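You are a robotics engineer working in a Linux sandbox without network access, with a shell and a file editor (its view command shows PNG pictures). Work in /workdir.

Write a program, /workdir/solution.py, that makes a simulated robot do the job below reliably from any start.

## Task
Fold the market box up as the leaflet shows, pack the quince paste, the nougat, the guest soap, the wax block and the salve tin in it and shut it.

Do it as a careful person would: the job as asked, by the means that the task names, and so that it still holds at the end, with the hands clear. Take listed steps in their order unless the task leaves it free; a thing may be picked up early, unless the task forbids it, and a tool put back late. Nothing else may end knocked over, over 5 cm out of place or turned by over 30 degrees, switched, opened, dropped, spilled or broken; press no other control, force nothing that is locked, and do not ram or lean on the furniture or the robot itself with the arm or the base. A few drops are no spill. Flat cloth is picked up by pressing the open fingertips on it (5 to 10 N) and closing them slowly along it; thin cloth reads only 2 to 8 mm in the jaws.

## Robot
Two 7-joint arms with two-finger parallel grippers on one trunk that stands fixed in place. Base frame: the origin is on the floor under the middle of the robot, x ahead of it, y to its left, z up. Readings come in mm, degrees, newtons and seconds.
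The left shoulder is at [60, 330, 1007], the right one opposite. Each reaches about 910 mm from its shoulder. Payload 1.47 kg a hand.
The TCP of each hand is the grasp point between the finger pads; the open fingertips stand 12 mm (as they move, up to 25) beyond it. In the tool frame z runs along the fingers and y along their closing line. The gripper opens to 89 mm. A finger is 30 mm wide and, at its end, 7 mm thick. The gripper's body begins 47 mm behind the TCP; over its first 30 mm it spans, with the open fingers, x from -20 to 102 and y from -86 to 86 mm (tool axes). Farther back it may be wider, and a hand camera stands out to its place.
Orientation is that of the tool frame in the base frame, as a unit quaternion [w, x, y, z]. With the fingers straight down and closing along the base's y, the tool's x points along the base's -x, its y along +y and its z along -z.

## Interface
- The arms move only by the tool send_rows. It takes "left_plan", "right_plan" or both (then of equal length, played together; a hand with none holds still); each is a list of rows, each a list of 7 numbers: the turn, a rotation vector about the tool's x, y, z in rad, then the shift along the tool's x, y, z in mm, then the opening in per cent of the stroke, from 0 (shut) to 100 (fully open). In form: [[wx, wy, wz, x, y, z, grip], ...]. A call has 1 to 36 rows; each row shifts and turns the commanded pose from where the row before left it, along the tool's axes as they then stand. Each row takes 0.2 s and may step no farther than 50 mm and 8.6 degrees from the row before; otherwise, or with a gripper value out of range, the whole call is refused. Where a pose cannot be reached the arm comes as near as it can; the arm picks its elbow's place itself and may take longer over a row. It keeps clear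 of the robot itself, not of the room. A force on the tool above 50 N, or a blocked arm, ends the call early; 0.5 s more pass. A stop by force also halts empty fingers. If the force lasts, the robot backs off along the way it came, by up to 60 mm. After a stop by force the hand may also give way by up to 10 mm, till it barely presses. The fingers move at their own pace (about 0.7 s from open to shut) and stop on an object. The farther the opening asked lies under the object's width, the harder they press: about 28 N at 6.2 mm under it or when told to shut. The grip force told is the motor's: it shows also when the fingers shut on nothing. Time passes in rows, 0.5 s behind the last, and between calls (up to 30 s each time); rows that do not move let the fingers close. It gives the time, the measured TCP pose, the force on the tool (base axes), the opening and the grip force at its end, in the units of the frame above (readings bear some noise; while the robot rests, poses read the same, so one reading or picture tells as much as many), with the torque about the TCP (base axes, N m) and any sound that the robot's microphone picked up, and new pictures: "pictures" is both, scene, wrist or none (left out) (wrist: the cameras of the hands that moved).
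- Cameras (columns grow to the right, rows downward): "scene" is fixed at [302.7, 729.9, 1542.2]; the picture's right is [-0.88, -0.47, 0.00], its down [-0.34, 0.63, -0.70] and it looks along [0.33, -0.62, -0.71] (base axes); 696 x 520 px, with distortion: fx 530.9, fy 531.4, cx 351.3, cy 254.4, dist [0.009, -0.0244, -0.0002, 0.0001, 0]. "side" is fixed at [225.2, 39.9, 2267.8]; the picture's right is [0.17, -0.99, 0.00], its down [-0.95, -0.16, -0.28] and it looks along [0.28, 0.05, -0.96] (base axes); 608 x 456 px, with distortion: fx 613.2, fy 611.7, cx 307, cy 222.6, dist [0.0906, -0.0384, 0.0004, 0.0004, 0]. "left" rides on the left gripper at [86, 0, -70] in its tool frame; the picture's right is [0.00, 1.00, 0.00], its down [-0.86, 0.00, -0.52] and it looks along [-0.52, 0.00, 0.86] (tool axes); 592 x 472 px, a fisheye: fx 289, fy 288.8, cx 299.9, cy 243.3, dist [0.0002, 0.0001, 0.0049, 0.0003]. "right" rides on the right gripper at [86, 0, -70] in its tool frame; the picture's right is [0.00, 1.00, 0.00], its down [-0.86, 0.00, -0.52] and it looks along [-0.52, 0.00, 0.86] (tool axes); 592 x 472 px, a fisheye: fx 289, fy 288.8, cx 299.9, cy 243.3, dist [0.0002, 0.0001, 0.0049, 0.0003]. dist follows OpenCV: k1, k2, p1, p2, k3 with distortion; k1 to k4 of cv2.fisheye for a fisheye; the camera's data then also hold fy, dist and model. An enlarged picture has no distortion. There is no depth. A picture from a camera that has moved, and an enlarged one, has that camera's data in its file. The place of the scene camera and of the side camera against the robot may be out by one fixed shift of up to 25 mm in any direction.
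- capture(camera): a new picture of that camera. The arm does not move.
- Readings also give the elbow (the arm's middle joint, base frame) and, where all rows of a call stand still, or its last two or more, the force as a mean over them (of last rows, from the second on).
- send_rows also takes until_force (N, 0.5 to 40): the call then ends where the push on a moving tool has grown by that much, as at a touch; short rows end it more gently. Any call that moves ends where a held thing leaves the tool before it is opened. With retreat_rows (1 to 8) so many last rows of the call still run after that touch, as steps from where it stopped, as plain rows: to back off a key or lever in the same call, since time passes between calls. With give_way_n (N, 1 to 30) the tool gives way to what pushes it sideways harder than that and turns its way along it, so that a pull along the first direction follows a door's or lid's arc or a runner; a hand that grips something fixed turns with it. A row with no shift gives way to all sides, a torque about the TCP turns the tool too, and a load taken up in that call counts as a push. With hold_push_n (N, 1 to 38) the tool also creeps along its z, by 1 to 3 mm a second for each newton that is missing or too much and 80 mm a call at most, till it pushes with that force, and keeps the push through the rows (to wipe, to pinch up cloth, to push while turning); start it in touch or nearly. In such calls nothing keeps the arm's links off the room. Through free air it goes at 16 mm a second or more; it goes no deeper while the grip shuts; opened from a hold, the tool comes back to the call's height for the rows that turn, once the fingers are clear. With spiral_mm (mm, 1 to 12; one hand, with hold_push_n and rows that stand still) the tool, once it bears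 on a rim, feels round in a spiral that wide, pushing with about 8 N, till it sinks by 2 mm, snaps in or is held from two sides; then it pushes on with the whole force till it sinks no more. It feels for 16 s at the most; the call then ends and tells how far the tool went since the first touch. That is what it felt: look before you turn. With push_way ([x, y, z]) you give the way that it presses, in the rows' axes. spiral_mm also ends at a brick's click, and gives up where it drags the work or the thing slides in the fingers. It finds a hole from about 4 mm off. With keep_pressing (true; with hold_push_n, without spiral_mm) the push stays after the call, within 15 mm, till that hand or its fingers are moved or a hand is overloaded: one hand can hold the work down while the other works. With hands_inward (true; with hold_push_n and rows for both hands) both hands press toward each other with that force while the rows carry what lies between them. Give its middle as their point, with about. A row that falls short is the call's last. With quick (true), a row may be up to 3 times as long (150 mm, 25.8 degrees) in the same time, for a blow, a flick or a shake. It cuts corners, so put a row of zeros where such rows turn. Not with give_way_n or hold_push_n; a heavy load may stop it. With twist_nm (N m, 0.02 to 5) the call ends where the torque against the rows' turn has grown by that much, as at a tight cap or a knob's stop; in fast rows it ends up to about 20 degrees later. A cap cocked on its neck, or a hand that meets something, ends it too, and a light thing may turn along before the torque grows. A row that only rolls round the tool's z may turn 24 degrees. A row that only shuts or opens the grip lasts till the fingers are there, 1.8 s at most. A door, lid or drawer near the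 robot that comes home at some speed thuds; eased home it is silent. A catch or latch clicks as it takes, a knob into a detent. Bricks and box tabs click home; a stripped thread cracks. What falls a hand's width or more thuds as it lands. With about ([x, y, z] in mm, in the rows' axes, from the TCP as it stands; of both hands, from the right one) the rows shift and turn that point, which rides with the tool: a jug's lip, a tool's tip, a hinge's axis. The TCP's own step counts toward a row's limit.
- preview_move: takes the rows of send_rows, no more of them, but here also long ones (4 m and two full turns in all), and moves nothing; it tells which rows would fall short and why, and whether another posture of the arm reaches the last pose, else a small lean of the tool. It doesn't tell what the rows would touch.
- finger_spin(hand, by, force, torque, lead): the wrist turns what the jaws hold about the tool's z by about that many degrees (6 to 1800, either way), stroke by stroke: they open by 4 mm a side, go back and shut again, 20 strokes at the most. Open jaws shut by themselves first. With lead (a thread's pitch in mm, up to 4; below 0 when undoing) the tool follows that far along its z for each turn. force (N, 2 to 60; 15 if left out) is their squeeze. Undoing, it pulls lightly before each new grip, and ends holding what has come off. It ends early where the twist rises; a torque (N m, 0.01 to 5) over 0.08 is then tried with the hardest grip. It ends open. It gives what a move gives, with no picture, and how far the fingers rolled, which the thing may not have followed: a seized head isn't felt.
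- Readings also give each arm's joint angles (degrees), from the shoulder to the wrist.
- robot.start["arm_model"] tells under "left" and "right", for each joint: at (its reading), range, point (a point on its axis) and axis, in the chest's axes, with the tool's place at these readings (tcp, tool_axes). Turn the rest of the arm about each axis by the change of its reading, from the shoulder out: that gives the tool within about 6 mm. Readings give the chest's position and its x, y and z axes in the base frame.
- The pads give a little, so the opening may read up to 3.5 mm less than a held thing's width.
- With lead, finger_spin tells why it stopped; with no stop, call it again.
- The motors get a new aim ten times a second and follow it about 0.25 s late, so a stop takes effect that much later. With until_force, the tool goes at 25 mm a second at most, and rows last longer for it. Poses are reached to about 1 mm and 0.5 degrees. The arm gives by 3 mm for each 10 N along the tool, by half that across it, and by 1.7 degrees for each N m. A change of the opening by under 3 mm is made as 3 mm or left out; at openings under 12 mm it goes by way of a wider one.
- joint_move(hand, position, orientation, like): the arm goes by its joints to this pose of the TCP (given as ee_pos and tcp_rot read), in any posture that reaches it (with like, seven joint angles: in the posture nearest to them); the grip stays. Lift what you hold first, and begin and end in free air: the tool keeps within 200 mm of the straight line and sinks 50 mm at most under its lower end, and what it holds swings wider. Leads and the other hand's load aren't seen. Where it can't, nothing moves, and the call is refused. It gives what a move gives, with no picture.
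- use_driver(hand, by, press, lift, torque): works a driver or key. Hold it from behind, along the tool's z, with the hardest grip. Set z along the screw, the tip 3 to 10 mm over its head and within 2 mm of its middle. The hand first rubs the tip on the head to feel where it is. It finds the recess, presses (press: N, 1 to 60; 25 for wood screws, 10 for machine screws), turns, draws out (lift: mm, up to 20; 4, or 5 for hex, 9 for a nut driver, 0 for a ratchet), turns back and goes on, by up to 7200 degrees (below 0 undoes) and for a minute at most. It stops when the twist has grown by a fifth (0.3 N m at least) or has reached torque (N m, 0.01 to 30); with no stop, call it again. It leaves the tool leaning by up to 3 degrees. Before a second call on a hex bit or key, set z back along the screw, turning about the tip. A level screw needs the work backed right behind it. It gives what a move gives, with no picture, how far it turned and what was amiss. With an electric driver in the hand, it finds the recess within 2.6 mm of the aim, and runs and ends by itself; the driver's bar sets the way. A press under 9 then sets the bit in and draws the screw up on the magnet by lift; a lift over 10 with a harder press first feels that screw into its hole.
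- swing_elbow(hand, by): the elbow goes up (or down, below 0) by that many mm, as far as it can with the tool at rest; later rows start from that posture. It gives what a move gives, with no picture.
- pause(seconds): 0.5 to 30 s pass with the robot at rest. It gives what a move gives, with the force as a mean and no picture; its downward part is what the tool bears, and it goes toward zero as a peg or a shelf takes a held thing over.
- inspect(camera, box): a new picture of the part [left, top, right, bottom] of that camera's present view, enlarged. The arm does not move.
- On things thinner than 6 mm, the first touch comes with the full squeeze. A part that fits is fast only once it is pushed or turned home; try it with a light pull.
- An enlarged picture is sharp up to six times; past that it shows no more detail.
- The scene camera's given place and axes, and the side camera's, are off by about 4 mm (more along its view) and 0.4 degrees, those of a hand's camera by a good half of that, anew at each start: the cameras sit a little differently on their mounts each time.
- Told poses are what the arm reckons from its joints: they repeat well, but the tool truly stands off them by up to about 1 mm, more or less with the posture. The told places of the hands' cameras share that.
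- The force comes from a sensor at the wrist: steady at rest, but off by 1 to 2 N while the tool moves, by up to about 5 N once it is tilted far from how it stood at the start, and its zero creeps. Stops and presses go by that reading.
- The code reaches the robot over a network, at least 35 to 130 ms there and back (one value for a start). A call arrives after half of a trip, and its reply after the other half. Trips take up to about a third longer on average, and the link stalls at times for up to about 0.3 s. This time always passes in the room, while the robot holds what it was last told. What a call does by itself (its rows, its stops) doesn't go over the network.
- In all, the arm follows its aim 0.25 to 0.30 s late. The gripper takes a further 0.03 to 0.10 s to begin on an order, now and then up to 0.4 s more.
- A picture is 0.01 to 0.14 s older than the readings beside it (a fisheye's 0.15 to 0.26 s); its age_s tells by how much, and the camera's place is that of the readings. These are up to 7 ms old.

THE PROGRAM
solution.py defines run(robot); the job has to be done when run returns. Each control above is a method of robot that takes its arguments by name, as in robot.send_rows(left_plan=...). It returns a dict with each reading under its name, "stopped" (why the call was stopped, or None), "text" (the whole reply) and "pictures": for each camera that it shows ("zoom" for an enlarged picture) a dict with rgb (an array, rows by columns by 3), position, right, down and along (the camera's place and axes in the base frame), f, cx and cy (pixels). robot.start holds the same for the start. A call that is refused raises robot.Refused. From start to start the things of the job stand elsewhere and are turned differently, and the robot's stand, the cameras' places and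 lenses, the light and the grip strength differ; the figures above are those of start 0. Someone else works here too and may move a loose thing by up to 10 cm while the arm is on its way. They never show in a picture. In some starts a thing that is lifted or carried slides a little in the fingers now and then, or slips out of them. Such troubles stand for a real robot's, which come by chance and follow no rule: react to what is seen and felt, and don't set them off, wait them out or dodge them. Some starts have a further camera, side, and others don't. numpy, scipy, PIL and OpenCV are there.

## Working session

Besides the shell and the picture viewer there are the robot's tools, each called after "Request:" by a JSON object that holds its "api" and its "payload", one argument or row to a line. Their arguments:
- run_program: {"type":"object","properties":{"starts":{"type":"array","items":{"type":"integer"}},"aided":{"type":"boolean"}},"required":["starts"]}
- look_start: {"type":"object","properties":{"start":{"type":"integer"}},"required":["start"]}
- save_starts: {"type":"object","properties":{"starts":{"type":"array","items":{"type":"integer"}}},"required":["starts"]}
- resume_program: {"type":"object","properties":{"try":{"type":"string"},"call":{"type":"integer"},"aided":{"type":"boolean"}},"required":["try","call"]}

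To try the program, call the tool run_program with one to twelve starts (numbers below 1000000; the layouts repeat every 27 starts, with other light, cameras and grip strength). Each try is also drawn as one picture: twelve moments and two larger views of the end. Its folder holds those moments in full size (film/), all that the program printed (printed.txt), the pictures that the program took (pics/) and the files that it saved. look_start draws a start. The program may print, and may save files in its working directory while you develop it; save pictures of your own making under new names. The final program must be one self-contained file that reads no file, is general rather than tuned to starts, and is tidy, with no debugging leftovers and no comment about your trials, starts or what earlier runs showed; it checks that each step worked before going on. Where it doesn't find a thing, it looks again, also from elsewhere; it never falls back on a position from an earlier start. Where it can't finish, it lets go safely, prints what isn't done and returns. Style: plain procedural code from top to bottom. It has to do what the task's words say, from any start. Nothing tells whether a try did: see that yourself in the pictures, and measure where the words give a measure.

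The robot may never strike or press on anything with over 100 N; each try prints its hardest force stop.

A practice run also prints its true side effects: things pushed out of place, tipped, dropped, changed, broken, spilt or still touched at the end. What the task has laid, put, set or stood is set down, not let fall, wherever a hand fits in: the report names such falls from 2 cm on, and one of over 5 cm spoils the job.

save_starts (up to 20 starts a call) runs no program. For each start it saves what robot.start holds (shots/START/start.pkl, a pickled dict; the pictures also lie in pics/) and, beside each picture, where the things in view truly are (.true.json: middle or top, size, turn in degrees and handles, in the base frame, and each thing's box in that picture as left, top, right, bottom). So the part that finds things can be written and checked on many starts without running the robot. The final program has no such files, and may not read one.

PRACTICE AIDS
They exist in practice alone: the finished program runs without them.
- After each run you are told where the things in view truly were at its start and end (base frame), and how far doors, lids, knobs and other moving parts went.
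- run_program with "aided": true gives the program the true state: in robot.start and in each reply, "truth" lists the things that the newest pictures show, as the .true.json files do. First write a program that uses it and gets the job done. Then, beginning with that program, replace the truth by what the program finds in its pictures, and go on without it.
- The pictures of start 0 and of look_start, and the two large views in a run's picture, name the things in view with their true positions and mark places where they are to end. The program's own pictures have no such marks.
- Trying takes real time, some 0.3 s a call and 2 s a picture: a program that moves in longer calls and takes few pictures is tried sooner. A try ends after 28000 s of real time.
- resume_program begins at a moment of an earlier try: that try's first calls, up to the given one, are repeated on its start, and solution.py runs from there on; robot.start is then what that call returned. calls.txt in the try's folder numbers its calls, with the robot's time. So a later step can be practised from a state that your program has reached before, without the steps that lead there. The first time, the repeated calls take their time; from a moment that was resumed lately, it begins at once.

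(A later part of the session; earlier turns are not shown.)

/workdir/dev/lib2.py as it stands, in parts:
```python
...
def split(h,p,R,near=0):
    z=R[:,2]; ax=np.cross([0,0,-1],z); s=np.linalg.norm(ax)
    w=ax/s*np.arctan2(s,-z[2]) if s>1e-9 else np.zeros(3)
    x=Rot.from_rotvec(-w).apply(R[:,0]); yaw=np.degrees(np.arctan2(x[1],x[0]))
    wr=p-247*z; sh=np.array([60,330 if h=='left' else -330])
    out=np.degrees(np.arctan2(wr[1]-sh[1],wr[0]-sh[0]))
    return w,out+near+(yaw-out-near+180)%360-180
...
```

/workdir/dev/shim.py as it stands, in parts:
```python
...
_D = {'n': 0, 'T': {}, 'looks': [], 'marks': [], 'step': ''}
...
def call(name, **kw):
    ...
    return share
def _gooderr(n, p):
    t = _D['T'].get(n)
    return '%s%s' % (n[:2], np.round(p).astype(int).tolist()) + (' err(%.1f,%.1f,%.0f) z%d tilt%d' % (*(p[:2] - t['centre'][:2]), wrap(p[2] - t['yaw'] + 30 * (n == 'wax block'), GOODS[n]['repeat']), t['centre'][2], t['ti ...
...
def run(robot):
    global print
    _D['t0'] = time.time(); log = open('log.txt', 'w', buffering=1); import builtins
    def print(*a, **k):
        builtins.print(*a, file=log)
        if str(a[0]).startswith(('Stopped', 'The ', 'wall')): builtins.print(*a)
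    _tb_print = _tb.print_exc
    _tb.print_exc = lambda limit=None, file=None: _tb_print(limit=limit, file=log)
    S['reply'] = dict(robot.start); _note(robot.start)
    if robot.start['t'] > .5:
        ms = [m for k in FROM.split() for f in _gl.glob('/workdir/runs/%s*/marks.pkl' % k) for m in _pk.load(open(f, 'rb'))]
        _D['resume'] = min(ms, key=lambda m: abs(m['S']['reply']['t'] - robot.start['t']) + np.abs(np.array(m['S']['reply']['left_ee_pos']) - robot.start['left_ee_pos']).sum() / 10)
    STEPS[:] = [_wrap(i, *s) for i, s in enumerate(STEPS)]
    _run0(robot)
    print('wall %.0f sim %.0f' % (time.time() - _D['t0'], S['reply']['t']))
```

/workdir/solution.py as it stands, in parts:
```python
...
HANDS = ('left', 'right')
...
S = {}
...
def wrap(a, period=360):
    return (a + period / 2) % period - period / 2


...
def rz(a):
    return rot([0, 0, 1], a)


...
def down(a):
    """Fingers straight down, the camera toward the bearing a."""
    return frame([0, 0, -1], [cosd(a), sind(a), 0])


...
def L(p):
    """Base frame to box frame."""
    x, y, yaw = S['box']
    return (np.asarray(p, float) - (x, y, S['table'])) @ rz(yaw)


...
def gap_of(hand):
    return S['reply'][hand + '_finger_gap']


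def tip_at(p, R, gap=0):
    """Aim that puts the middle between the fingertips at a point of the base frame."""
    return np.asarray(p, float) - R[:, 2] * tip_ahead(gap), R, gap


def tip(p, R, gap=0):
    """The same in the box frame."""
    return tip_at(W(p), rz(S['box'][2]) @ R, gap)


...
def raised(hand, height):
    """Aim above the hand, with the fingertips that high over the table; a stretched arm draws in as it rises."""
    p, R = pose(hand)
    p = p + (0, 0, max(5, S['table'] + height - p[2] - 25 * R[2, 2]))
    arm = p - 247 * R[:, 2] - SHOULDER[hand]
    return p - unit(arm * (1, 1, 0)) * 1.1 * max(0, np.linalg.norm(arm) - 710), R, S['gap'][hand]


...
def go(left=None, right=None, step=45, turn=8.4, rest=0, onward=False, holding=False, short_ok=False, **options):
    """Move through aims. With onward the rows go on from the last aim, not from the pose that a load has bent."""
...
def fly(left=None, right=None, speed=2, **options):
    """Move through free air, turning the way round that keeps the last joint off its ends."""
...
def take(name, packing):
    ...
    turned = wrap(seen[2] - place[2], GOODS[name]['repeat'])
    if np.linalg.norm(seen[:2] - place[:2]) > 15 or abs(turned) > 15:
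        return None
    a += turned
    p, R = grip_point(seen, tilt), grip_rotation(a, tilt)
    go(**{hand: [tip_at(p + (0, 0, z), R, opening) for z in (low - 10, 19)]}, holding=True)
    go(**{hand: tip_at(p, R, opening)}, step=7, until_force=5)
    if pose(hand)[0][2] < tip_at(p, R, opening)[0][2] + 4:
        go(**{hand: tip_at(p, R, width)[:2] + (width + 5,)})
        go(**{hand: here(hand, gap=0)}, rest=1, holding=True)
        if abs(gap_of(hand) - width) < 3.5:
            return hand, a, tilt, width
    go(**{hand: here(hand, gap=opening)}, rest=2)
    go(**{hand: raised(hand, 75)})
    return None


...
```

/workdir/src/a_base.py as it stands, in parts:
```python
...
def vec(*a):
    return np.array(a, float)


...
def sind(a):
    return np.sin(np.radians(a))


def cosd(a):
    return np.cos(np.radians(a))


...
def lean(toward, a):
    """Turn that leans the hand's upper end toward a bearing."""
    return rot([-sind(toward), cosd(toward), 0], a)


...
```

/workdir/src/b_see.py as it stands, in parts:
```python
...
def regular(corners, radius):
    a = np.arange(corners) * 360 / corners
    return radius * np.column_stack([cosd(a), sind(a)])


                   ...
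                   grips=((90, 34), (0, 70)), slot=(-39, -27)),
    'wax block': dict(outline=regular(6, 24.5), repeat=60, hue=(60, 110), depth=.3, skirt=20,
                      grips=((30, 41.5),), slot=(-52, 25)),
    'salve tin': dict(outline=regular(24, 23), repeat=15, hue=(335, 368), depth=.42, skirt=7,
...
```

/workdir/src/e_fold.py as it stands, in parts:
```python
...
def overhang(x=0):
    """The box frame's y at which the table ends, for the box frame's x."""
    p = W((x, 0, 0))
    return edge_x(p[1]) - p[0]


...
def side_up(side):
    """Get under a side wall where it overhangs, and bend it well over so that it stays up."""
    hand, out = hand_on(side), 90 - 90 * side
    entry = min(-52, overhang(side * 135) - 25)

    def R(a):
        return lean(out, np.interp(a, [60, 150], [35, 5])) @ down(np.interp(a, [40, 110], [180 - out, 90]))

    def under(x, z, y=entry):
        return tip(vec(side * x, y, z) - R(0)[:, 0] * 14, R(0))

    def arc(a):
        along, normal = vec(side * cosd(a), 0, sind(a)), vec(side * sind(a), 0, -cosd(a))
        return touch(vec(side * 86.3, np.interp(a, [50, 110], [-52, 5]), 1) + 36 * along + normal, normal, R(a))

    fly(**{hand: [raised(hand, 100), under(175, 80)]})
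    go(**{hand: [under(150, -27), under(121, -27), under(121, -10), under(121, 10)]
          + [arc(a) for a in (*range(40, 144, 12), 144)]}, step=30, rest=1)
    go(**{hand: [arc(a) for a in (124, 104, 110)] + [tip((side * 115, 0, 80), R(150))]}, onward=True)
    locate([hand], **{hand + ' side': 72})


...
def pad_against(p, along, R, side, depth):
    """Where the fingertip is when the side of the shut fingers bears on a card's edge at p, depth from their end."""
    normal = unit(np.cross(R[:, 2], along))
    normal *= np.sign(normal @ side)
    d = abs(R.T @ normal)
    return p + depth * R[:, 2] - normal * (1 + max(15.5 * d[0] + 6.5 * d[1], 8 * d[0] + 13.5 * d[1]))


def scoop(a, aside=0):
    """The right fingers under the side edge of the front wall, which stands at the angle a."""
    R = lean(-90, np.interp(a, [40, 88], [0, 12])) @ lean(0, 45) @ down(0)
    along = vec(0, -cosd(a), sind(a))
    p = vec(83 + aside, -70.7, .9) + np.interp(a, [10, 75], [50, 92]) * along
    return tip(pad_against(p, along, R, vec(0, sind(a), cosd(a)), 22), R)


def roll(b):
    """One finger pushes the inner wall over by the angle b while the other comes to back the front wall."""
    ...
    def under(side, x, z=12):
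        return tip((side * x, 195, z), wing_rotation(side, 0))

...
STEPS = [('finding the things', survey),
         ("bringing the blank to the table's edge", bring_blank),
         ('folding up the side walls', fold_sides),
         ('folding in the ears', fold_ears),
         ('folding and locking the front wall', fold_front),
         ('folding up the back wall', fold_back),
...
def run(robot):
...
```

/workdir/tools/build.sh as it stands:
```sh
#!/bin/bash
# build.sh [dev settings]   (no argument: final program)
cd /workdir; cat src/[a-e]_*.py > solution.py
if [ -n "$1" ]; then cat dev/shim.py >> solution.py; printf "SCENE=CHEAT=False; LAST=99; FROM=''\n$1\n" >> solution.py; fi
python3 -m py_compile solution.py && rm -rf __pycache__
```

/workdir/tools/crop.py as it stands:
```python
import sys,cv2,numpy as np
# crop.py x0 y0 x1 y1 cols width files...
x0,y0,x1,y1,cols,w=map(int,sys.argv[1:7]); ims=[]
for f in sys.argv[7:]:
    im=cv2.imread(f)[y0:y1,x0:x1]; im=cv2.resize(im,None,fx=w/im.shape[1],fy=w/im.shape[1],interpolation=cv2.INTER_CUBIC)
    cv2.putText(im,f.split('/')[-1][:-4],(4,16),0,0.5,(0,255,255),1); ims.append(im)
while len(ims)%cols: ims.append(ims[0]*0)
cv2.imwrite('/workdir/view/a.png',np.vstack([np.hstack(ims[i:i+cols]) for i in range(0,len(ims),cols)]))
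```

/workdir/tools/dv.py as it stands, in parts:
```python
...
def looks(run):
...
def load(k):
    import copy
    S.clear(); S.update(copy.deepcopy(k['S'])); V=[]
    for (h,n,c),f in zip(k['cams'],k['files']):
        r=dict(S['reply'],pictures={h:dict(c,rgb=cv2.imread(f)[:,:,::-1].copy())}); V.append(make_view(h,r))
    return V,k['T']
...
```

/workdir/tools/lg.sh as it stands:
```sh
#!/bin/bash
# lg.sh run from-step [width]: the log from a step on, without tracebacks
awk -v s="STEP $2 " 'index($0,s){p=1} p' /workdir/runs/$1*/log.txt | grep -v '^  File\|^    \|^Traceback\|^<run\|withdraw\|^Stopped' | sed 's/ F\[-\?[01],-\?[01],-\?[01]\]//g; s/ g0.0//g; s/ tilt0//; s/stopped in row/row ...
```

View /workdir/view/a.png

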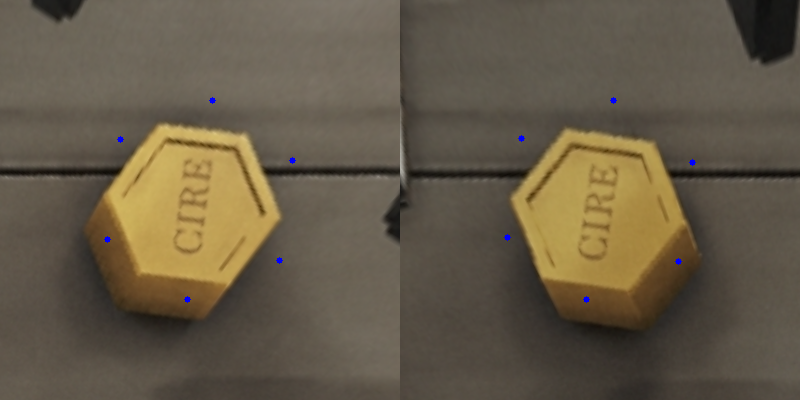

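```bash
cd /workdir; python3 - <<'E'
import re
def sub(f,a,b,n=1):
    s=open(f).read(); assert s.count(a)>=1,(f,a); open(f,'w').write(s.replace(a,b) if n==0 else s.replace(a,b,n))
sub('src/b_see.py',"grips=((30, 41.5),), slot=(-52, 25))","grips=((0, 42),), slot=(-52, 25))")
sub('src/b_see.py',"regular(6, 24.5)","regular(6, 24)")
sub('src/d_goods.py',"""        if abs(gap_of(hand) - width) < 3.5:
            return hand, a, tilt, width
""","""        if -4 < gap_of(hand) - width < 8:
            return hand, a, tilt, gap_of(hand)
""")
sub('src/d_goods.py',"go(**{hand: tip_at(p, R, width)[:2] + (width + 5,)})","go(**{hand: tip_at(p, R, width)[:2] + (width + 9,)})")
sub('src/e_fold.py',"overhang(side * 135) - 25)","overhang(side * 135) - 36)")
sub('src/e_fold.py',"[under(150, -27), under(121, -27), under(121, -10), under(121, 10)]","[under(150, -24), under(123, -24), under(122, -8), under(121, 10)]")
# shim: experiments
sub('dev/shim.py',"""        _D['resume'] = min(ms""","""        if EXP: ms += [dict(k, n=k['cams'][-1][1]) for r in FROM.split() for f in _gl.glob('/workdir/runs/%s*/looks.pkl' % r) for k in _pk.load(open(f, 'rb'))]
        _D['resume'] = min(ms""")
sub('dev/shim.py',"""    STEPS[:] = [_wrap""","""        if EXP: _D['resume']['i'] = EXP[0]; STEPS[EXP[0]] = ('experiment', EXP[1])
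    STEPS[:] = [_wrap""")
sub('dev/shim.py',"def _gooderr(n, p):","""def T(tag=''):
    call('capture', camera='scene'); b = _D['T']['market box']; e = L((*b['centre'][:2], 740))
    print('   T', tag, 'box at (%.0f,%.0f,%.1f) tilt%d' % (e[0], e[1], wrap(b['yaw'] - S['box'][2]), b['tilt']), ' '.join(
        '%s=%.0f' % (''.join(w[0] for w in n.split()) if ' ' in n else n, v['now']) for n, v in _D['T'].items() if 'now' in v and v['t'] > S['reply']['t'] - .5 and abs(v['now']) > 3),
        '|', ' '.join('%s F%s M%s g%.1f' % (h[0].upper(), np.round(rz(-S['box'][2]) @ S['reply'][h + '_force']).astype(int).tolist(), np.round(rz(-S['box'][2]) @ S['reply'][h + '_ft_torque'], 2).tolist(), gap_of(h)) for h in HANDS).replace(', ', ','))
def _gooderr(n, p):""")
open('tools/build.sh','w').write('''#!/bin/bash
# build.sh [dev settings] [experiment file]  (no argument: final program)
cd /workdir; cat src/[a-e]_*.py > solution.py
if [ -n "$1" ]; then cat dev/shim.py $2 >> solution.py; printf "SCENE=CHEAT=False; LAST=99; FROM=''; EXP=None\\n$1\\n" >> solution.py; fi
python3 -m py_compile solution.py && rm -rf __pycache__
''')
E
cat > dev/x1.py <<'E'
def front_x():
    T('start')
    fly(right=[raised('right', 75), tip((150, -125, 70), rz(-S['box'][2]) @ scoop(0)[1])])
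    go(right=[scoop(-8, 45)] + [scoop(a) for a in (-8, 0, 15, 30)])
    T('scoop30')
    go(right=[scoop(a) for a in (40, 50, 60, 70, 80, 87)] + [roll(-6)], step=30, onward=True)
    T('up')
    for first, last in ((0, 22.5), (22.5, 37.5), (37.5, 60), (60, 82.5), (82.5, 105), (105, 127.5), (127.5, 150)):
        go(right=[roll(b) for b in np.arange(first + 7.5, last + 1, 7.5)], step=30, onward=True)
        T('b%d' % last)
    R = down(0)
    go(right=[tip((48, -71.8 + gap / 2, z), R, gap) for gap, z in ((25, 9), (22, 9), (19, 10), (16, 11.5), (13, 13))], onward=True)
    T('close')
    go(right=tip((48, -67.8, 14), R), rest=2, onward=True)
    T('squeeze')
    go(right=tip((48, -67.8, 14), R, 30), rest=1, onward=True)
    go(right=tip((48, -67.8, 90), R, 30), onward=True)
    T('off')
E
tools/build.sh "FROM='043_start0'; EXP=(4,front_x); LAST=4" dev/x1.py
```

```text
(no output)
```

Request:
{"api": "resume_program", "payload": {
  "try": "043_start0",
  "call": 117,
  "aided": true
}}

```text
start 0: the program ran to its end; ended at 226 s after 28 calls; force stops 1, the hardest at 54 N; side effects: none; picture: runs/044_start0/film.png
truly, at the start (base frame, mm): market box middle [598.0, 13.0, 741.0], turned -31.0 degrees; quince paste middle [572.0, -224.0, 750.0], turned 167.0 degrees; market box inside top [599.0, 14.0, 742.0], turned -31.0 degrees; nougat middle [752.0, -178.0, 750.0], turned -158.0 degrees; guest soap middle [674.0, -334.0, 750.0], turned 112.0 degrees; wax block middle [673.0, 368.0, 750.0], turned 31.0 degrees; salve tin middle [662.0, 502.0, 750.0], turned 63.0 degrees; market box left side middle [503.0, 71.0, 741.0], turned to -0.0 degrees (shut 90.0, open 0.0); market box left back ear middle [553.0, 152.0, 741.0],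 turned to 0.0 degrees (shut 90.0, open 0.0); market box left front ear middle [452.0, -12.0, 741.0], turned to -0.0 degrees (shut 90.0, open 0.0); market box left lid wing middle [611.0, 229.0, 741.0], turned to 0.0 degrees (shut 90.0, open 0.0); market box back wall middle [648.0, 95.0, 741.0], turned to -0.0 degrees (shut 90.0, open 0.0); market box front wall middle [548.0, -69.0, 741.0], turned to -0.0 degrees (shut 90.0, open 0.0); market box lid middle [696.0, 173.0, 741.0], turned to 0.0 degrees (shut 90.0, open 0.0); market box wall top middle [533.0, -93.0, 741.0], turned to -0.0 degrees (shut 90.0, open 0.0); market box inner wall middle [519.0, -117.0, 741.0], turned to -0.0 degrees (shut 90.0, open 0.0)
truly, at the end (base frame, mm): market box middle [449.0, 69.0, 741.0], turned -95.0 degrees; quince paste middle [572.0, -248.0, 750.0], turned -171.0 degrees; market box inside top [451.0, 69.0, 743.0], turned -95.0 degrees; nougat middle [752.0, -178.0, 750.0], turned -158.0 degrees; guest soap middle [674.0, -334.0, 750.0], turned 112.0 degrees; wax block middle [673.0, 368.0, 750.0], turned 31.0 degrees; salve tin middle [662.0, 502.0, 750.0], turned 63.0 degrees; market box left side middle [457.0, 163.0, 765.0], turned to 70.3 degrees (shut 90.0, open 0.0); market box left front ear middle [385.0, 141.0, 775.0], turned to 86.6 degrees (shut 90.0, open 0.0); market box left back ear middle [524.0, 131.0, 774.0], turned to 86.6 degrees (shut 90.0, open 0.0); market box inner wall middle [348.0, 77.0, 810.0], turned to 3.6 degrees (shut 90.0, open 0.0); market box wall top middle [346.0, 77.0, 782.0], turned to 43.7 degrees (shut 90.0, open 0.0); market box front wall middle [362.0, 76.0, 760.0], turned to 48.5 degrees (shut 90.0, open 0.0); market box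 left lid wing middle [648.0, 154.0, 742.0], turned to 1.3 degrees (shut 90.0, open 0.0); market box right side middle [441.0, -26.0, 765.0], turned to 70.6 degrees (shut 90.0, open 0.0); market box back wall middle [545.0, 61.0, 741.0], turned to -0.0 degrees (shut 90.0, open 0.0)
truly, parts that move: market box left side turns from 90 (shut) to 0 (open) degrees: -0 at the start, -0.1 to 137.7 on the way, 70.3 at the end; market box left back ear turns from 90 (shut) to 0 (open) degrees: 0 at the start, -3.3 to 168 on the way, 86.6 at the end; market box left front ear turns from 90 (shut) to 0 (open) degrees: -0 at the start, -3.3 to 166.8 on the way, 86.6 at the end; market box left lid wing turns from 90 (shut) to 0 (open) degrees: 0 at the start, -0.1 to 1.4 on the way, 1.3 at the end; market box back wall turns from 90 (shut) to 0 (open) degrees: -0 at the start, -2.6 to 0.8 on the way, -0 at the end; market box front wall turns from 90 (shut) to 0 (open) degrees: -0 at the start, -0.8 to 90.5 on the way, 48.5 at the end; market box lid turns from 90 (shut) to 0 (open) degrees: 0 at the start, 0 to 0.1 on the way, 0 at the end; market box wall top turns from 90 (shut) to 0 (open) degrees: -0 at the start, -0.1 to 76.6 on the way, 43.7 at the end
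Stopped: stopped in row 2 (right hand): the force on the tool passed its limit at 54 N (the readings are from after the stop); the commanded pose is now the measured one. Not done: experiment, folding up the back wall, folding the lid's flap, folding the lid's wings, setting the box back on the table, packing the goods, shutting the box.
wall 125 sim 226
```

```bash
cd /workdir; tools/lg.sh 044_start0 4 230
```

```text
==== STEP 4 front_x after call 116  wall 0
   T start box at (-1,-1,-0.3) ls=90 lbe=87 lfe=86 rfe=90 rs=71 rbe=88 | L M[-0.04,-0.02,0.02] g2.3 R M[0.04,0.04,0.0] g26.0
#118 193s front_x R[150,-125,71] 
#119 195s front_x R[81,-132,4] F[2,1,-3] 
   T scoop30 box at (-1,-4,-1.3) tilt3 ls=91 lbe=87 lfe=87 front=14 rfe=90 rs=70 | L F[-2,-1,2] M[-0.39,-0.35,-0.4] g2.8 R F[2,1,-3] M[-0.01,0.02,-0.04]
#121 199s front_x R[77,-103,67] F[6,0,-1] g77.3 
   T up box at (-4,-3,-2.3) tilt3 ls=92 lbe=87 lfe=90 front=69 rfe=90 rs=70 | L F[-7,0,2] M[-0.02,-0.53,-0.75] g3.7 R F[6,0,-1] M[0.01,0.19,0.03] g77.3
#123 200s front_x R[80,-75,70] F[5,-1,0] g82.1 
   T b22 box at (-3,-1,-1.3) tilt3 ls=92 lbe=87 lfe=90 front=82 rfe=90 rs=70 | L F[-5,0,2] M[-0.04,-0.41,-0.44] g2.8 R F[5,-1,0] M[0.05,0.22,0.03] g82.1
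#125 202s front_x R[79,-57,68] F[5,-1,1] g78.4 
   T b37 box at (-3,-0,-0.3) tilt2 ls=92 lbe=87 lfe=90 front=89 rim=3 rfe=90 rs=70 | L F[-4,1,1] M[0.11,-0.16,-0.28] g2.8 R F[5,-1,1] M[0.04,0.22,0.03] g78.4
#127 203s front_x R[67,-45,60] F[5,-1,2] g63.2 
   T b60 box at (-5,-0,-1.3) tilt1 ls=92 lbe=87 lfe=90 front=90 rim=8 inner=7 rfe=90 rs=86 | L F[-6,1,1] M[0.11,0.04,-0.35] g2.8 R F[5,-1,2] M[0.05,0.17,0.02] g63.2
#129 205s front_x R[68,-44,48] F[8,0,8] g67.2 
   T b82 box at (-6,-2,-2.3) ls=91 lbe=87 lfe=90 front=90 rim=12 inner=11 rfe=90 rs=84 | L F[-8,0,2] M[0.22,0.21,-0.68] g3.2 R F[8,0,8] M[-0.09,0.28,0.07] g67.2
#131 207s front_x R[67,-51,41] F[10,1,7] g64.4 
   T b105 box at (-8,-7,-5.3) ls=91 lbe=87 lfe=89 front=83 rim=33 inner=16 rfe=90 rs=92 rbe=88 | L F[-8,0,3] M[0.15,0.23,-0.82] g4.4 R F[10,1,7] M[-0.05,-0.09,0.18] g64.4
#133 209s front_x R[68,-56,33] F[23,-11,15] g52.0 
   T b127 box at (-16,-5,-7.3) tilt1 ls=92 lbe=87 lfe=89 front=73 rim=77 inner=15 rfe=90 rs=92 rbe=88 | L F[-18,8,2] M[0.45,0.49,-0.86] g6.0 R F[23,-11,15] M[-0.46,-0.23,0.62] g52.0
#135 211s front_x R[70,-60,19] F[33,-16,24] g38.4 
   T b150 box at (-21,-2,-8.3) tilt4 ls=92 lbe=87 lfe=89 front=49 rim=44 inner=4 rfe=90 rs=92 | L F[-24,11,7] M[0.45,0.66,-0.89] g6.9 R F[33,-16,24] M[-0.36,-0.05,0.68] g38.4
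#137 212s front_x R[72,-59,19] F[4,2,4] g34.0  | row 2 (right hand): the force on the tool passed its limit at 54 N (the readings are from after the stop); the commande
wall 125 sim 226
```

```bash
cd /workdir; ls runs/044_start0/pics/*scene.png | tail -12; python3 tools/crop.py 470 230 630 390 3 520 $(ls runs/044_start0/pics/*scene.png | tail -10 | head -9)
```

```text
runs/044_start0/pics/142_scene.png
runs/044_start0/pics/143_scene.png
runs/044_start0/pics/146_scene.png
runs/044_start0/pics/148_scene.png
runs/044_start0/pics/150_scene.png
runs/044_start0/pics/152_scene.png
runs/044_start0/pics/154_scene.png
runs/044_start0/pics/156_scene.png
runs/044_start0/pics/158_scene.png
runs/044_start0/pics/160_scene.png
runs/044_start0/pics/162_scene.png
runs/044_start0/pics/164_scene.png
```

View /workdir/view/a.png

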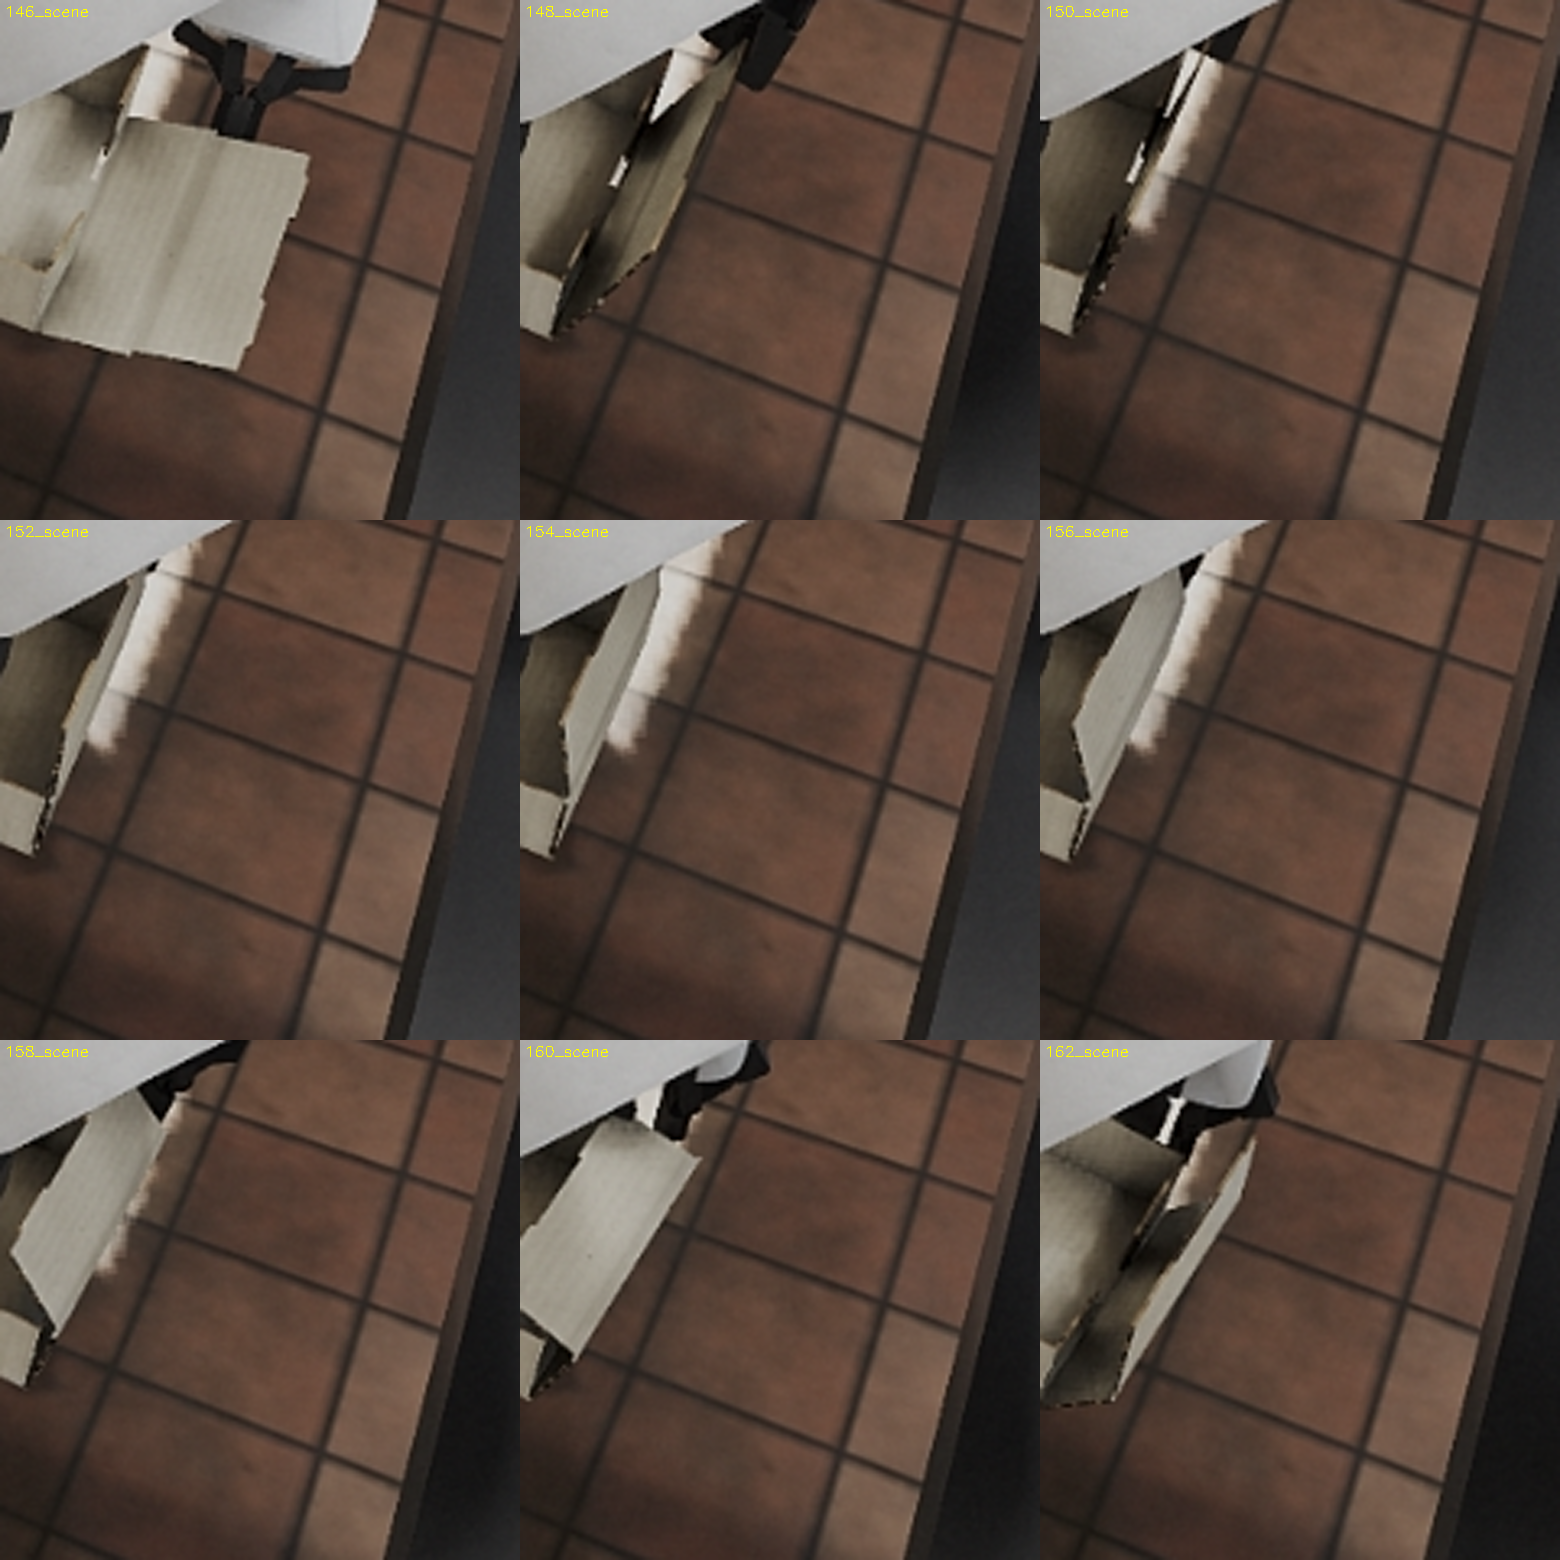

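```bash
cd /workdir; cat > dev/x1.py <<'E'
def scoop(a, aside=0):
    """The right fingers under the side edge of the front wall, which stands at the angle a."""
    R = lean(-90, np.interp(a, [40, 88], [0, 10])) @ lean(0, np.interp(a, [40, 88], [45, 38])) @ down(90)
    along = vec(0, -cosd(a), sind(a))
    p = vec(83 + aside, -70.7, .9) + np.interp(a, [10, 55, 80], [55, 92, 104]) * along
    return tip(pad_against(p, along, R, vec(0, sind(a), cosd(a)), np.interp(a, [45, 80], [24, 45])), R)

def front_x():
    fly(right=[raised('right', 75), tip((150, -125, 70), rz(-S['box'][2]) @ scoop(0)[1])])
    go(right=[scoop(-8, 45)] + [scoop(a) for a in (-8, 0, 15, 30)])
    T('scoop30')
    go(right=[scoop(a) for a in (40, 50, 60)], step=30, onward=True)
    T('scoop60')
    go(right=[scoop(a) for a in (70, 80, 87)], step=30, onward=True)
    T('scoop87')
    go(right=[roll(-6)], step=15, onward=True)
    T('up')
    for first, last in ((0, 22.5), (22.5, 37.5), (37.5, 60), (60, 82.5), (82.5, 105), (105, 127.5), (127.5, 150)):
        go(right=[roll(b) for b in np.arange(first + 7.5, last + 1, 7.5)], step=30, onward=True)
        T('b%d' % last)
    R = down(0)
    go(right=[tip((48, -71.8 + gap / 2, z), R, gap) for gap, z in ((25, 9), (22, 9), (19, 10), (16, 11.5), (13, 13))], onward=True)
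    T('close')
    go(right=tip((48, -67.8, 14), R), rest=2, onward=True)
    T('squeeze')
    go(right=tip((48, -67.8, 14), R, 30), rest=1, onward=True)
    go(right=tip((48, -67.8, 90), R, 30), onward=True)
    T('off')
E
tools/build.sh "FROM='043_start0'; EXP=(4,front_x); LAST=4" dev/x1.py
```

```text
(no output)
```

Request:
{"api": "resume_program", "payload": {
  "try": "043_start0",
  "call": 117,
  "aided": true
}}

```text
start 0: the program ran to its end; ended at 226 s after 35 calls; force stops 0; side effects: none; picture: runs/045_start0/film.png
truly, at the start (base frame, mm): market box middle [598.0, 13.0, 741.0], turned -31.0 degrees; quince paste middle [572.0, -224.0, 750.0], turned 167.0 degrees; market box inside top [599.0, 14.0, 742.0], turned -31.0 degrees; nougat middle [752.0, -178.0, 750.0], turned -158.0 degrees; guest soap middle [674.0, -334.0, 750.0], turned 112.0 degrees; wax block middle [673.0, 368.0, 750.0], turned 31.0 degrees; salve tin middle [662.0, 502.0, 750.0], turned 63.0 degrees; market box left side middle [503.0, 71.0, 741.0], turned to -0.0 degrees (shut 90.0, open 0.0); market box left back ear middle [553.0, 152.0, 741.0], turned to 0.0 degrees (shut 90.0, open 0.0); market box left front ear middle [452.0, -12.0, 741.0], turned to -0.0 degrees (shut 90.0, open 0.0); market box left lid wing middle [611.0, 229.0, 741.0], turned to 0.0 degrees (shut 90.0, open 0.0); market box back wall middle [648.0, 95.0, 741.0], turned to -0.0 degrees (shut 90.0, open 0.0); market box front wall middle [548.0, -69.0, 741.0], turned to -0.0 degrees (shut 90.0, open 0.0); market box lid middle [696.0, 173.0, 741.0], turned to 0.0 degrees (shut 90.0, open 0.0); market box wall top middle [533.0, -93.0, 741.0], turned to -0.0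 degrees (shut 90.0, open 0.0); market box inner wall middle [519.0, -117.0, 741.0], turned to -0.0 degrees (shut 90.0, open 0.0)
truly, at the end (base frame, mm): market box middle [441.0, 36.0, 741.0], turned -89.0 degrees; quince paste middle [572.0, -248.0, 750.0], turned -171.0 degrees; market box inside top [443.0, 36.0, 743.0], turned -89.0 degrees; nougat middle [752.0, -178.0, 750.0], turned -158.0 degrees; guest soap middle [674.0, -334.0, 750.0], turned 112.0 degrees; wax block middle [673.0, 368.0, 750.0], turned 31.0 degrees; salve tin middle [662.0, 502.0, 750.0], turned 63.0 degrees; market box left side middle [440.0, 130.0, 765.0], turned to 70.3 degrees (shut 90.0, open 0.0); market box left front ear middle [371.0, 102.0, 775.0], turned to 86.8 degrees (shut 90.0, open 0.0); market box left back ear middle [510.0, 105.0, 774.0], turned to 86.6 degrees (shut 90.0, open 0.0); market box right side middle [442.0, -59.0, 765.0], turned to 70.3 degrees (shut 90.0, open 0.0); market box inner wall middle [347.0, 34.0, 810.0], turned to 1.5 degrees (shut 90.0, open 0.0); market box left lid wing middle [631.0, 139.0, 742.0], turned to 1.4 degrees (shut 90.0, open 0.0); market box wall top middle [340.0, 34.0, 784.0], turned to 53.0 degrees (shut 90.0, open 0.0); market box right front ear middle [374.0, -32.0, 775.0], turned to 89.0 degrees (shut 90.0, open 0.0); market box right back ear middle [511.0, -32.0, 774.0], turned to 87.3 degrees (shut 90.0, open 0.0)
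truly, parts that move: market box left side turns from 90 (shut) to 0 (open) degrees: -0 at the start, -0 to 91.8 on the way, 70.3 at the end; market box left back ear turns from 90 (shut) to 0 (open) degrees: 0 at the start, 0 to 86.7 on the way, 86.6 at the end; market box left front ear turns from 90 (shut) to 0 (open) degrees: -0 at the start, -0 to 90.5 on the way, 86.8 at the end; market box left lid wing turns from 90 (shut) to 0 (open) degrees: 0 at the start, 0 to 1.4 on the way, 1.4 at the end; market box back wall turns from 90 (shut) to 0 (open) degrees: -0 at the start, -0.9 to 1.1 on the way, -0.2 at the end; market box front wall turns from 90 (shut) to 0 (open) degrees: -0 at the start, -0.8 to 90.5 on the way, 51.5 at the end; market box lid turns from 90 (shut) to 0 (open) degrees: 0 at the start, 0 to 0 on the way, 0 at the end; market box wall top turns from 90 (shut) to 0 (open) degrees: -0 at the start, -0.8 to 95 on the way, 53 at the end
The box is folded, packed and shut.
wall 152 sim 226
```

```bash
cd /workdir; cat > tools/last.sh <<'E'
#!/bin/bash
# last.sh step [width] [n]: condensed log of the newest run(s)
n=$(ls /workdir/runs | tail -1 | cut -c1-3)
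for d in /workdir/runs/${n}_*; do echo "--- $(basename $d)"; /workdir/tools/lg.sh $(basename $d)/../$(basename $d) $1 ${2:-200}; done
E
sed -i 's#/workdir/runs/$1\*/log.txt#$(ls -d /workdir/runs/$1* | head -1)/log.txt#' tools/lg.sh; sed -i 's#$(basename $d)/../$(basename $d)#$(basename $d)#' tools/last.sh; chmod +x tools/last.sh; tools/last.sh 4 230
```

```text
--- 045_start0
==== STEP 4 front_x after call 116  wall 0
#117 193s front_x R[150,-125,70] 
#118 195s front_x R[78,-139,8] F[2,1,-3] J6=-13 
   T scoop30 box at (-1,-4,-1.3) tilt3 ls=91 lbe=87 lfe=87 front=14 rfe=90 rs=70 | L F[-2,-1,3] M[-0.44,-0.39,-0.54] g2.8 R F[2,1,-3] M[0.01,-0.0,-0.06]
#120 196s front_x R[71,-132,48] F[7,-2,-2] J6=-9 
   T scoop60 box at (-5,-5,-3.3) tilt3 ls=92 lbe=87 lfe=89 front=45 rfe=90 rs=70 | L F[-7,1,2] M[-0.29,-0.41,-0.77] g3.9 R F[7,-2,-2] M[-0.02,-0.12,-0.14]
#122 198s front_x R[59,-92,65] F[15,-7,0] J6=-7 
   T scoop87 box at (-13,-7,-7.3) tilt3 ls=92 lbe=87 lfe=90 front=90 inner=-4 rfe=90 rs=70 | L F[-15,7,1] M[-0.11,-0.41,-0.78] g6.4 R F[15,-7,0] M[-0.09,-0.09,-0.04]
#124 199s front_x R[76,-104,66] F[4,-1,-1] g77.3 J6=-13 
   T up box at (-3,-2,-1.3) tilt3 ls=92 lbe=87 lfe=90 front=77 rim=4 inner=4 rfe=87 rs=54 | L F[-4,1,0] M[-0.09,-0.38,-0.4] g2.8 R F[4,-1,-1] M[0.0,0.08,-0.07] g77.3
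#126 200s front_x R[79,-76,69] F[5,-2,-1] g81.7 J6=0 
   T b22 box at (-3,1,-0.3) tilt3 ls=92 lbe=87 lfe=90 front=90 rim=5 inner=4 rfe=92 rs=54 | L F[-5,2,1] M[-0.17,-0.41,-0.12] g2.8 R F[5,-2,-1] M[0.04,0.17,-0.07] g81.7
#128 202s front_x R[78,-59,67] F[5,-3,0] g77.3 J6=8 
   T b37 box at (-3,2,0.7) tilt3 ls=92 lbe=87 lfe=90 front=90 rim=12 inner=11 rfe=96 rs=57 | L F[-5,3,1] M[-0.18,-0.3,0.04] g2.3 R F[5,-3,0] M[0.08,0.17,-0.04] g77.3
#130 203s front_x R[66,-47,59] F[6,-3,2] g63.2 J6=-0 
   T b60 box at (-5,3,0.7) tilt2 ls=92 lbe=87 lfe=90 front=90 rim=26 inner=13 rfe=91 rs=87 | L F[-6,3,0] M[0.07,-0.0,0.06] g2.3 R F[6,-3,2] M[0.03,0.11,-0.08] g63.2
#132 204s front_x R[65,-47,45] F[5,-1,1] g67.6 J6=4 
   T b82 box at (-5,1,-0.3) tilt1 ls=91 lbe=87 lfe=90 front=90 rim=36 inner=13 rfe=90 rs=87 | L F[-5,2,0] M[0.06,0.13,-0.18] g2.3 R F[5,-1,1] M[0.09,0.04,-0.04] g67.6
#134 206s front_x R[63,-53,40] F[5,-2,3] g62.8 
   T b105 box at (-5,-0,-0.3) ls=91 lbe=87 lfe=90 front=90 rim=54 inner=11 rfe=95 rs=84 | L F[-5,1,1] M[0.04,0.18,-0.27] g2.8 R F[5,-2,3] M[0.09,0.03,0.0] g62.8
#136 208s front_x R[57,-56,31] F[6,-4,5] g48.1 
   T b127 box at (-6,2,-0.3) ls=91 lbe=87 lfe=90 front=90 rim=81 inner=10 rfe=97 rs=88 | L F[-7,3,0] M[0.05,0.17,-0.08] g2.3 R F[6,-4,5] M[-0.03,-0.02,-0.11] g48.1
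#138 209s front_x R[51,-58,16] F[2,-4,8] g33.6 
   T b150 box at (-5,4,0.7) tilt1 ls=91 lbe=87 lfe=90 front=90 rim=87 inner=8 rfe=95 rs=89 | L F[-5,4,0] M[0.33,0.14,0.1] g2.3 R F[2,-4,8] M[-0.09,0.08,-0.02] g33.6
#140 211s front_x R[49,-65,13] F[4,0,2] g32.4 
   T close box at (-4,1,-0.3) ls=91 lbe=87 lfe=90 front=87 rim=95 inner=8 rfe=90 rs=90 | L F[-4,1,1] M[-0.03,0.09,-0.17] g2.3 R F[4,0,2] M[0.07,0.14,-0.09] g32.4
#142 212s front_x R[49,-67,14] F[3,1,3] g32.4 
   T squeeze box at (-3,-0,-0.3) ls=91 lbe=87 lfe=90 front=87 rim=95 inner=8 rfe=89 rs=90 | L F[-3,0,1] M[-0.01,0.08,-0.25] g2.8 R F[3,1,3] M[0.04,0.1,-0.12] g32.4
#144 214s front_x R[49,-66,17] F[2,-1,5] g34.5 row 2 (right hand): the held thing left the tool
#145 215s front_x R[48,-67,15] F[4,0,6] g34.7 
#146 216s front_x R[48,-68,88] g31.3 
   T off box at (-2,-1,-0.3) ls=90 lbe=87 lfe=88 front=56 rim=55 rfe=89 rs=71 | L M[-0.07,-0.03,0.05] g2.3 R M[-0.04,0.04,0.0] g31.3
The box is folded, packed and shut.
wall 152 sim 226
```

```bash
cd /workdir; f=$(grep -l "squeeze" runs/0[0-3]*/printed.txt | tail -3); echo $f; for g in $(echo $f | tr ' ' '\n' | tail -1); do grep -A3 -E "^ ?(up|roll|close|squeeze)|up:|roll [0-9]|squeeze" $g | cut -c1-220 | head -50; done; python3 tools/crop.py 450 200 630 380 3 520 $(ls runs/045_start0/pics/*scene.png | tail -14 | head -9)
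```

```text
runs/026_start0/printed.txt runs/027_start0/printed.txt runs/028_start0/printed.txt
#36 72s roll 60 R [67.4,-45.2,59.5] F[6.8,-3.0,4.4] g60.7 err[3.5,-0.4,-0.4] 
    box [429.0, 39.0, 741.0] -89.0 tilt 0 ls=89 lbe=88 lfe=93 fw=91 wt=46 iw=14 rfe=93 rs=90
#38 73s roll 82 R [66.4,-44.1,45.0] F[4.9,0.6,2.7] g64.9 err[3.0,1.4,-1.3] 
    box [428.0, 39.0, 741.0] -89.0 tilt 0 ls=90 lbe=88 lfe=90 fw=90 wt=74 iw=11 rfe=91 rs=88
    (again from row 4)
#41 76s roll 105 R [63.6,-52.0,39.3] F[6.7,-1.5,4.5] g60.5 err[2.9,-0.0,-0.3] 
    box [426.0, 40.0, 741.0] -90.0 tilt 0 ls=90 lbe=88 lfe=90 fw=90 wt=96 iw=9 rfe=91 rs=90
    (again from row 9)
#44 79s roll 150 R [51.8,-56.0,14.6] F[-1.3,1.9,0.8] g29.7 
    box [428.0, 39.0, 741.0] -90.0 tilt 0 ls=90 lbe=88 lfe=90 fw=90 wt=99 iw=50 rfe=90 rs=90
#46 82s close R [49.0,-65.1,11.9] F[1.2,2.5,-1.9] g14.7 
    box [426.0, 40.0, 741.0] -91.0 tilt 0 ls=90 lbe=88 lfe=90 fw=89 wt=78 iw=93 rfe=90 rs=88
#48 83s squeeze R [48.9,-68.4,12.8] F[2.6,0.5,-1.7] g8.1 
    box [426.0, 40.0, 741.0] -91.0 tilt 0 ls=90 lbe=88 lfe=90 fw=90 wt=72 iw=108 rfe=90 rs=89
#50 84s  R [48.1,-67.8,14.3] F[0.2,-0.0,-0.1] g29.9 
#51 85s  R [48.1,-68.1,89.8] F[0.3,0.1,0.1] g29.9 
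```

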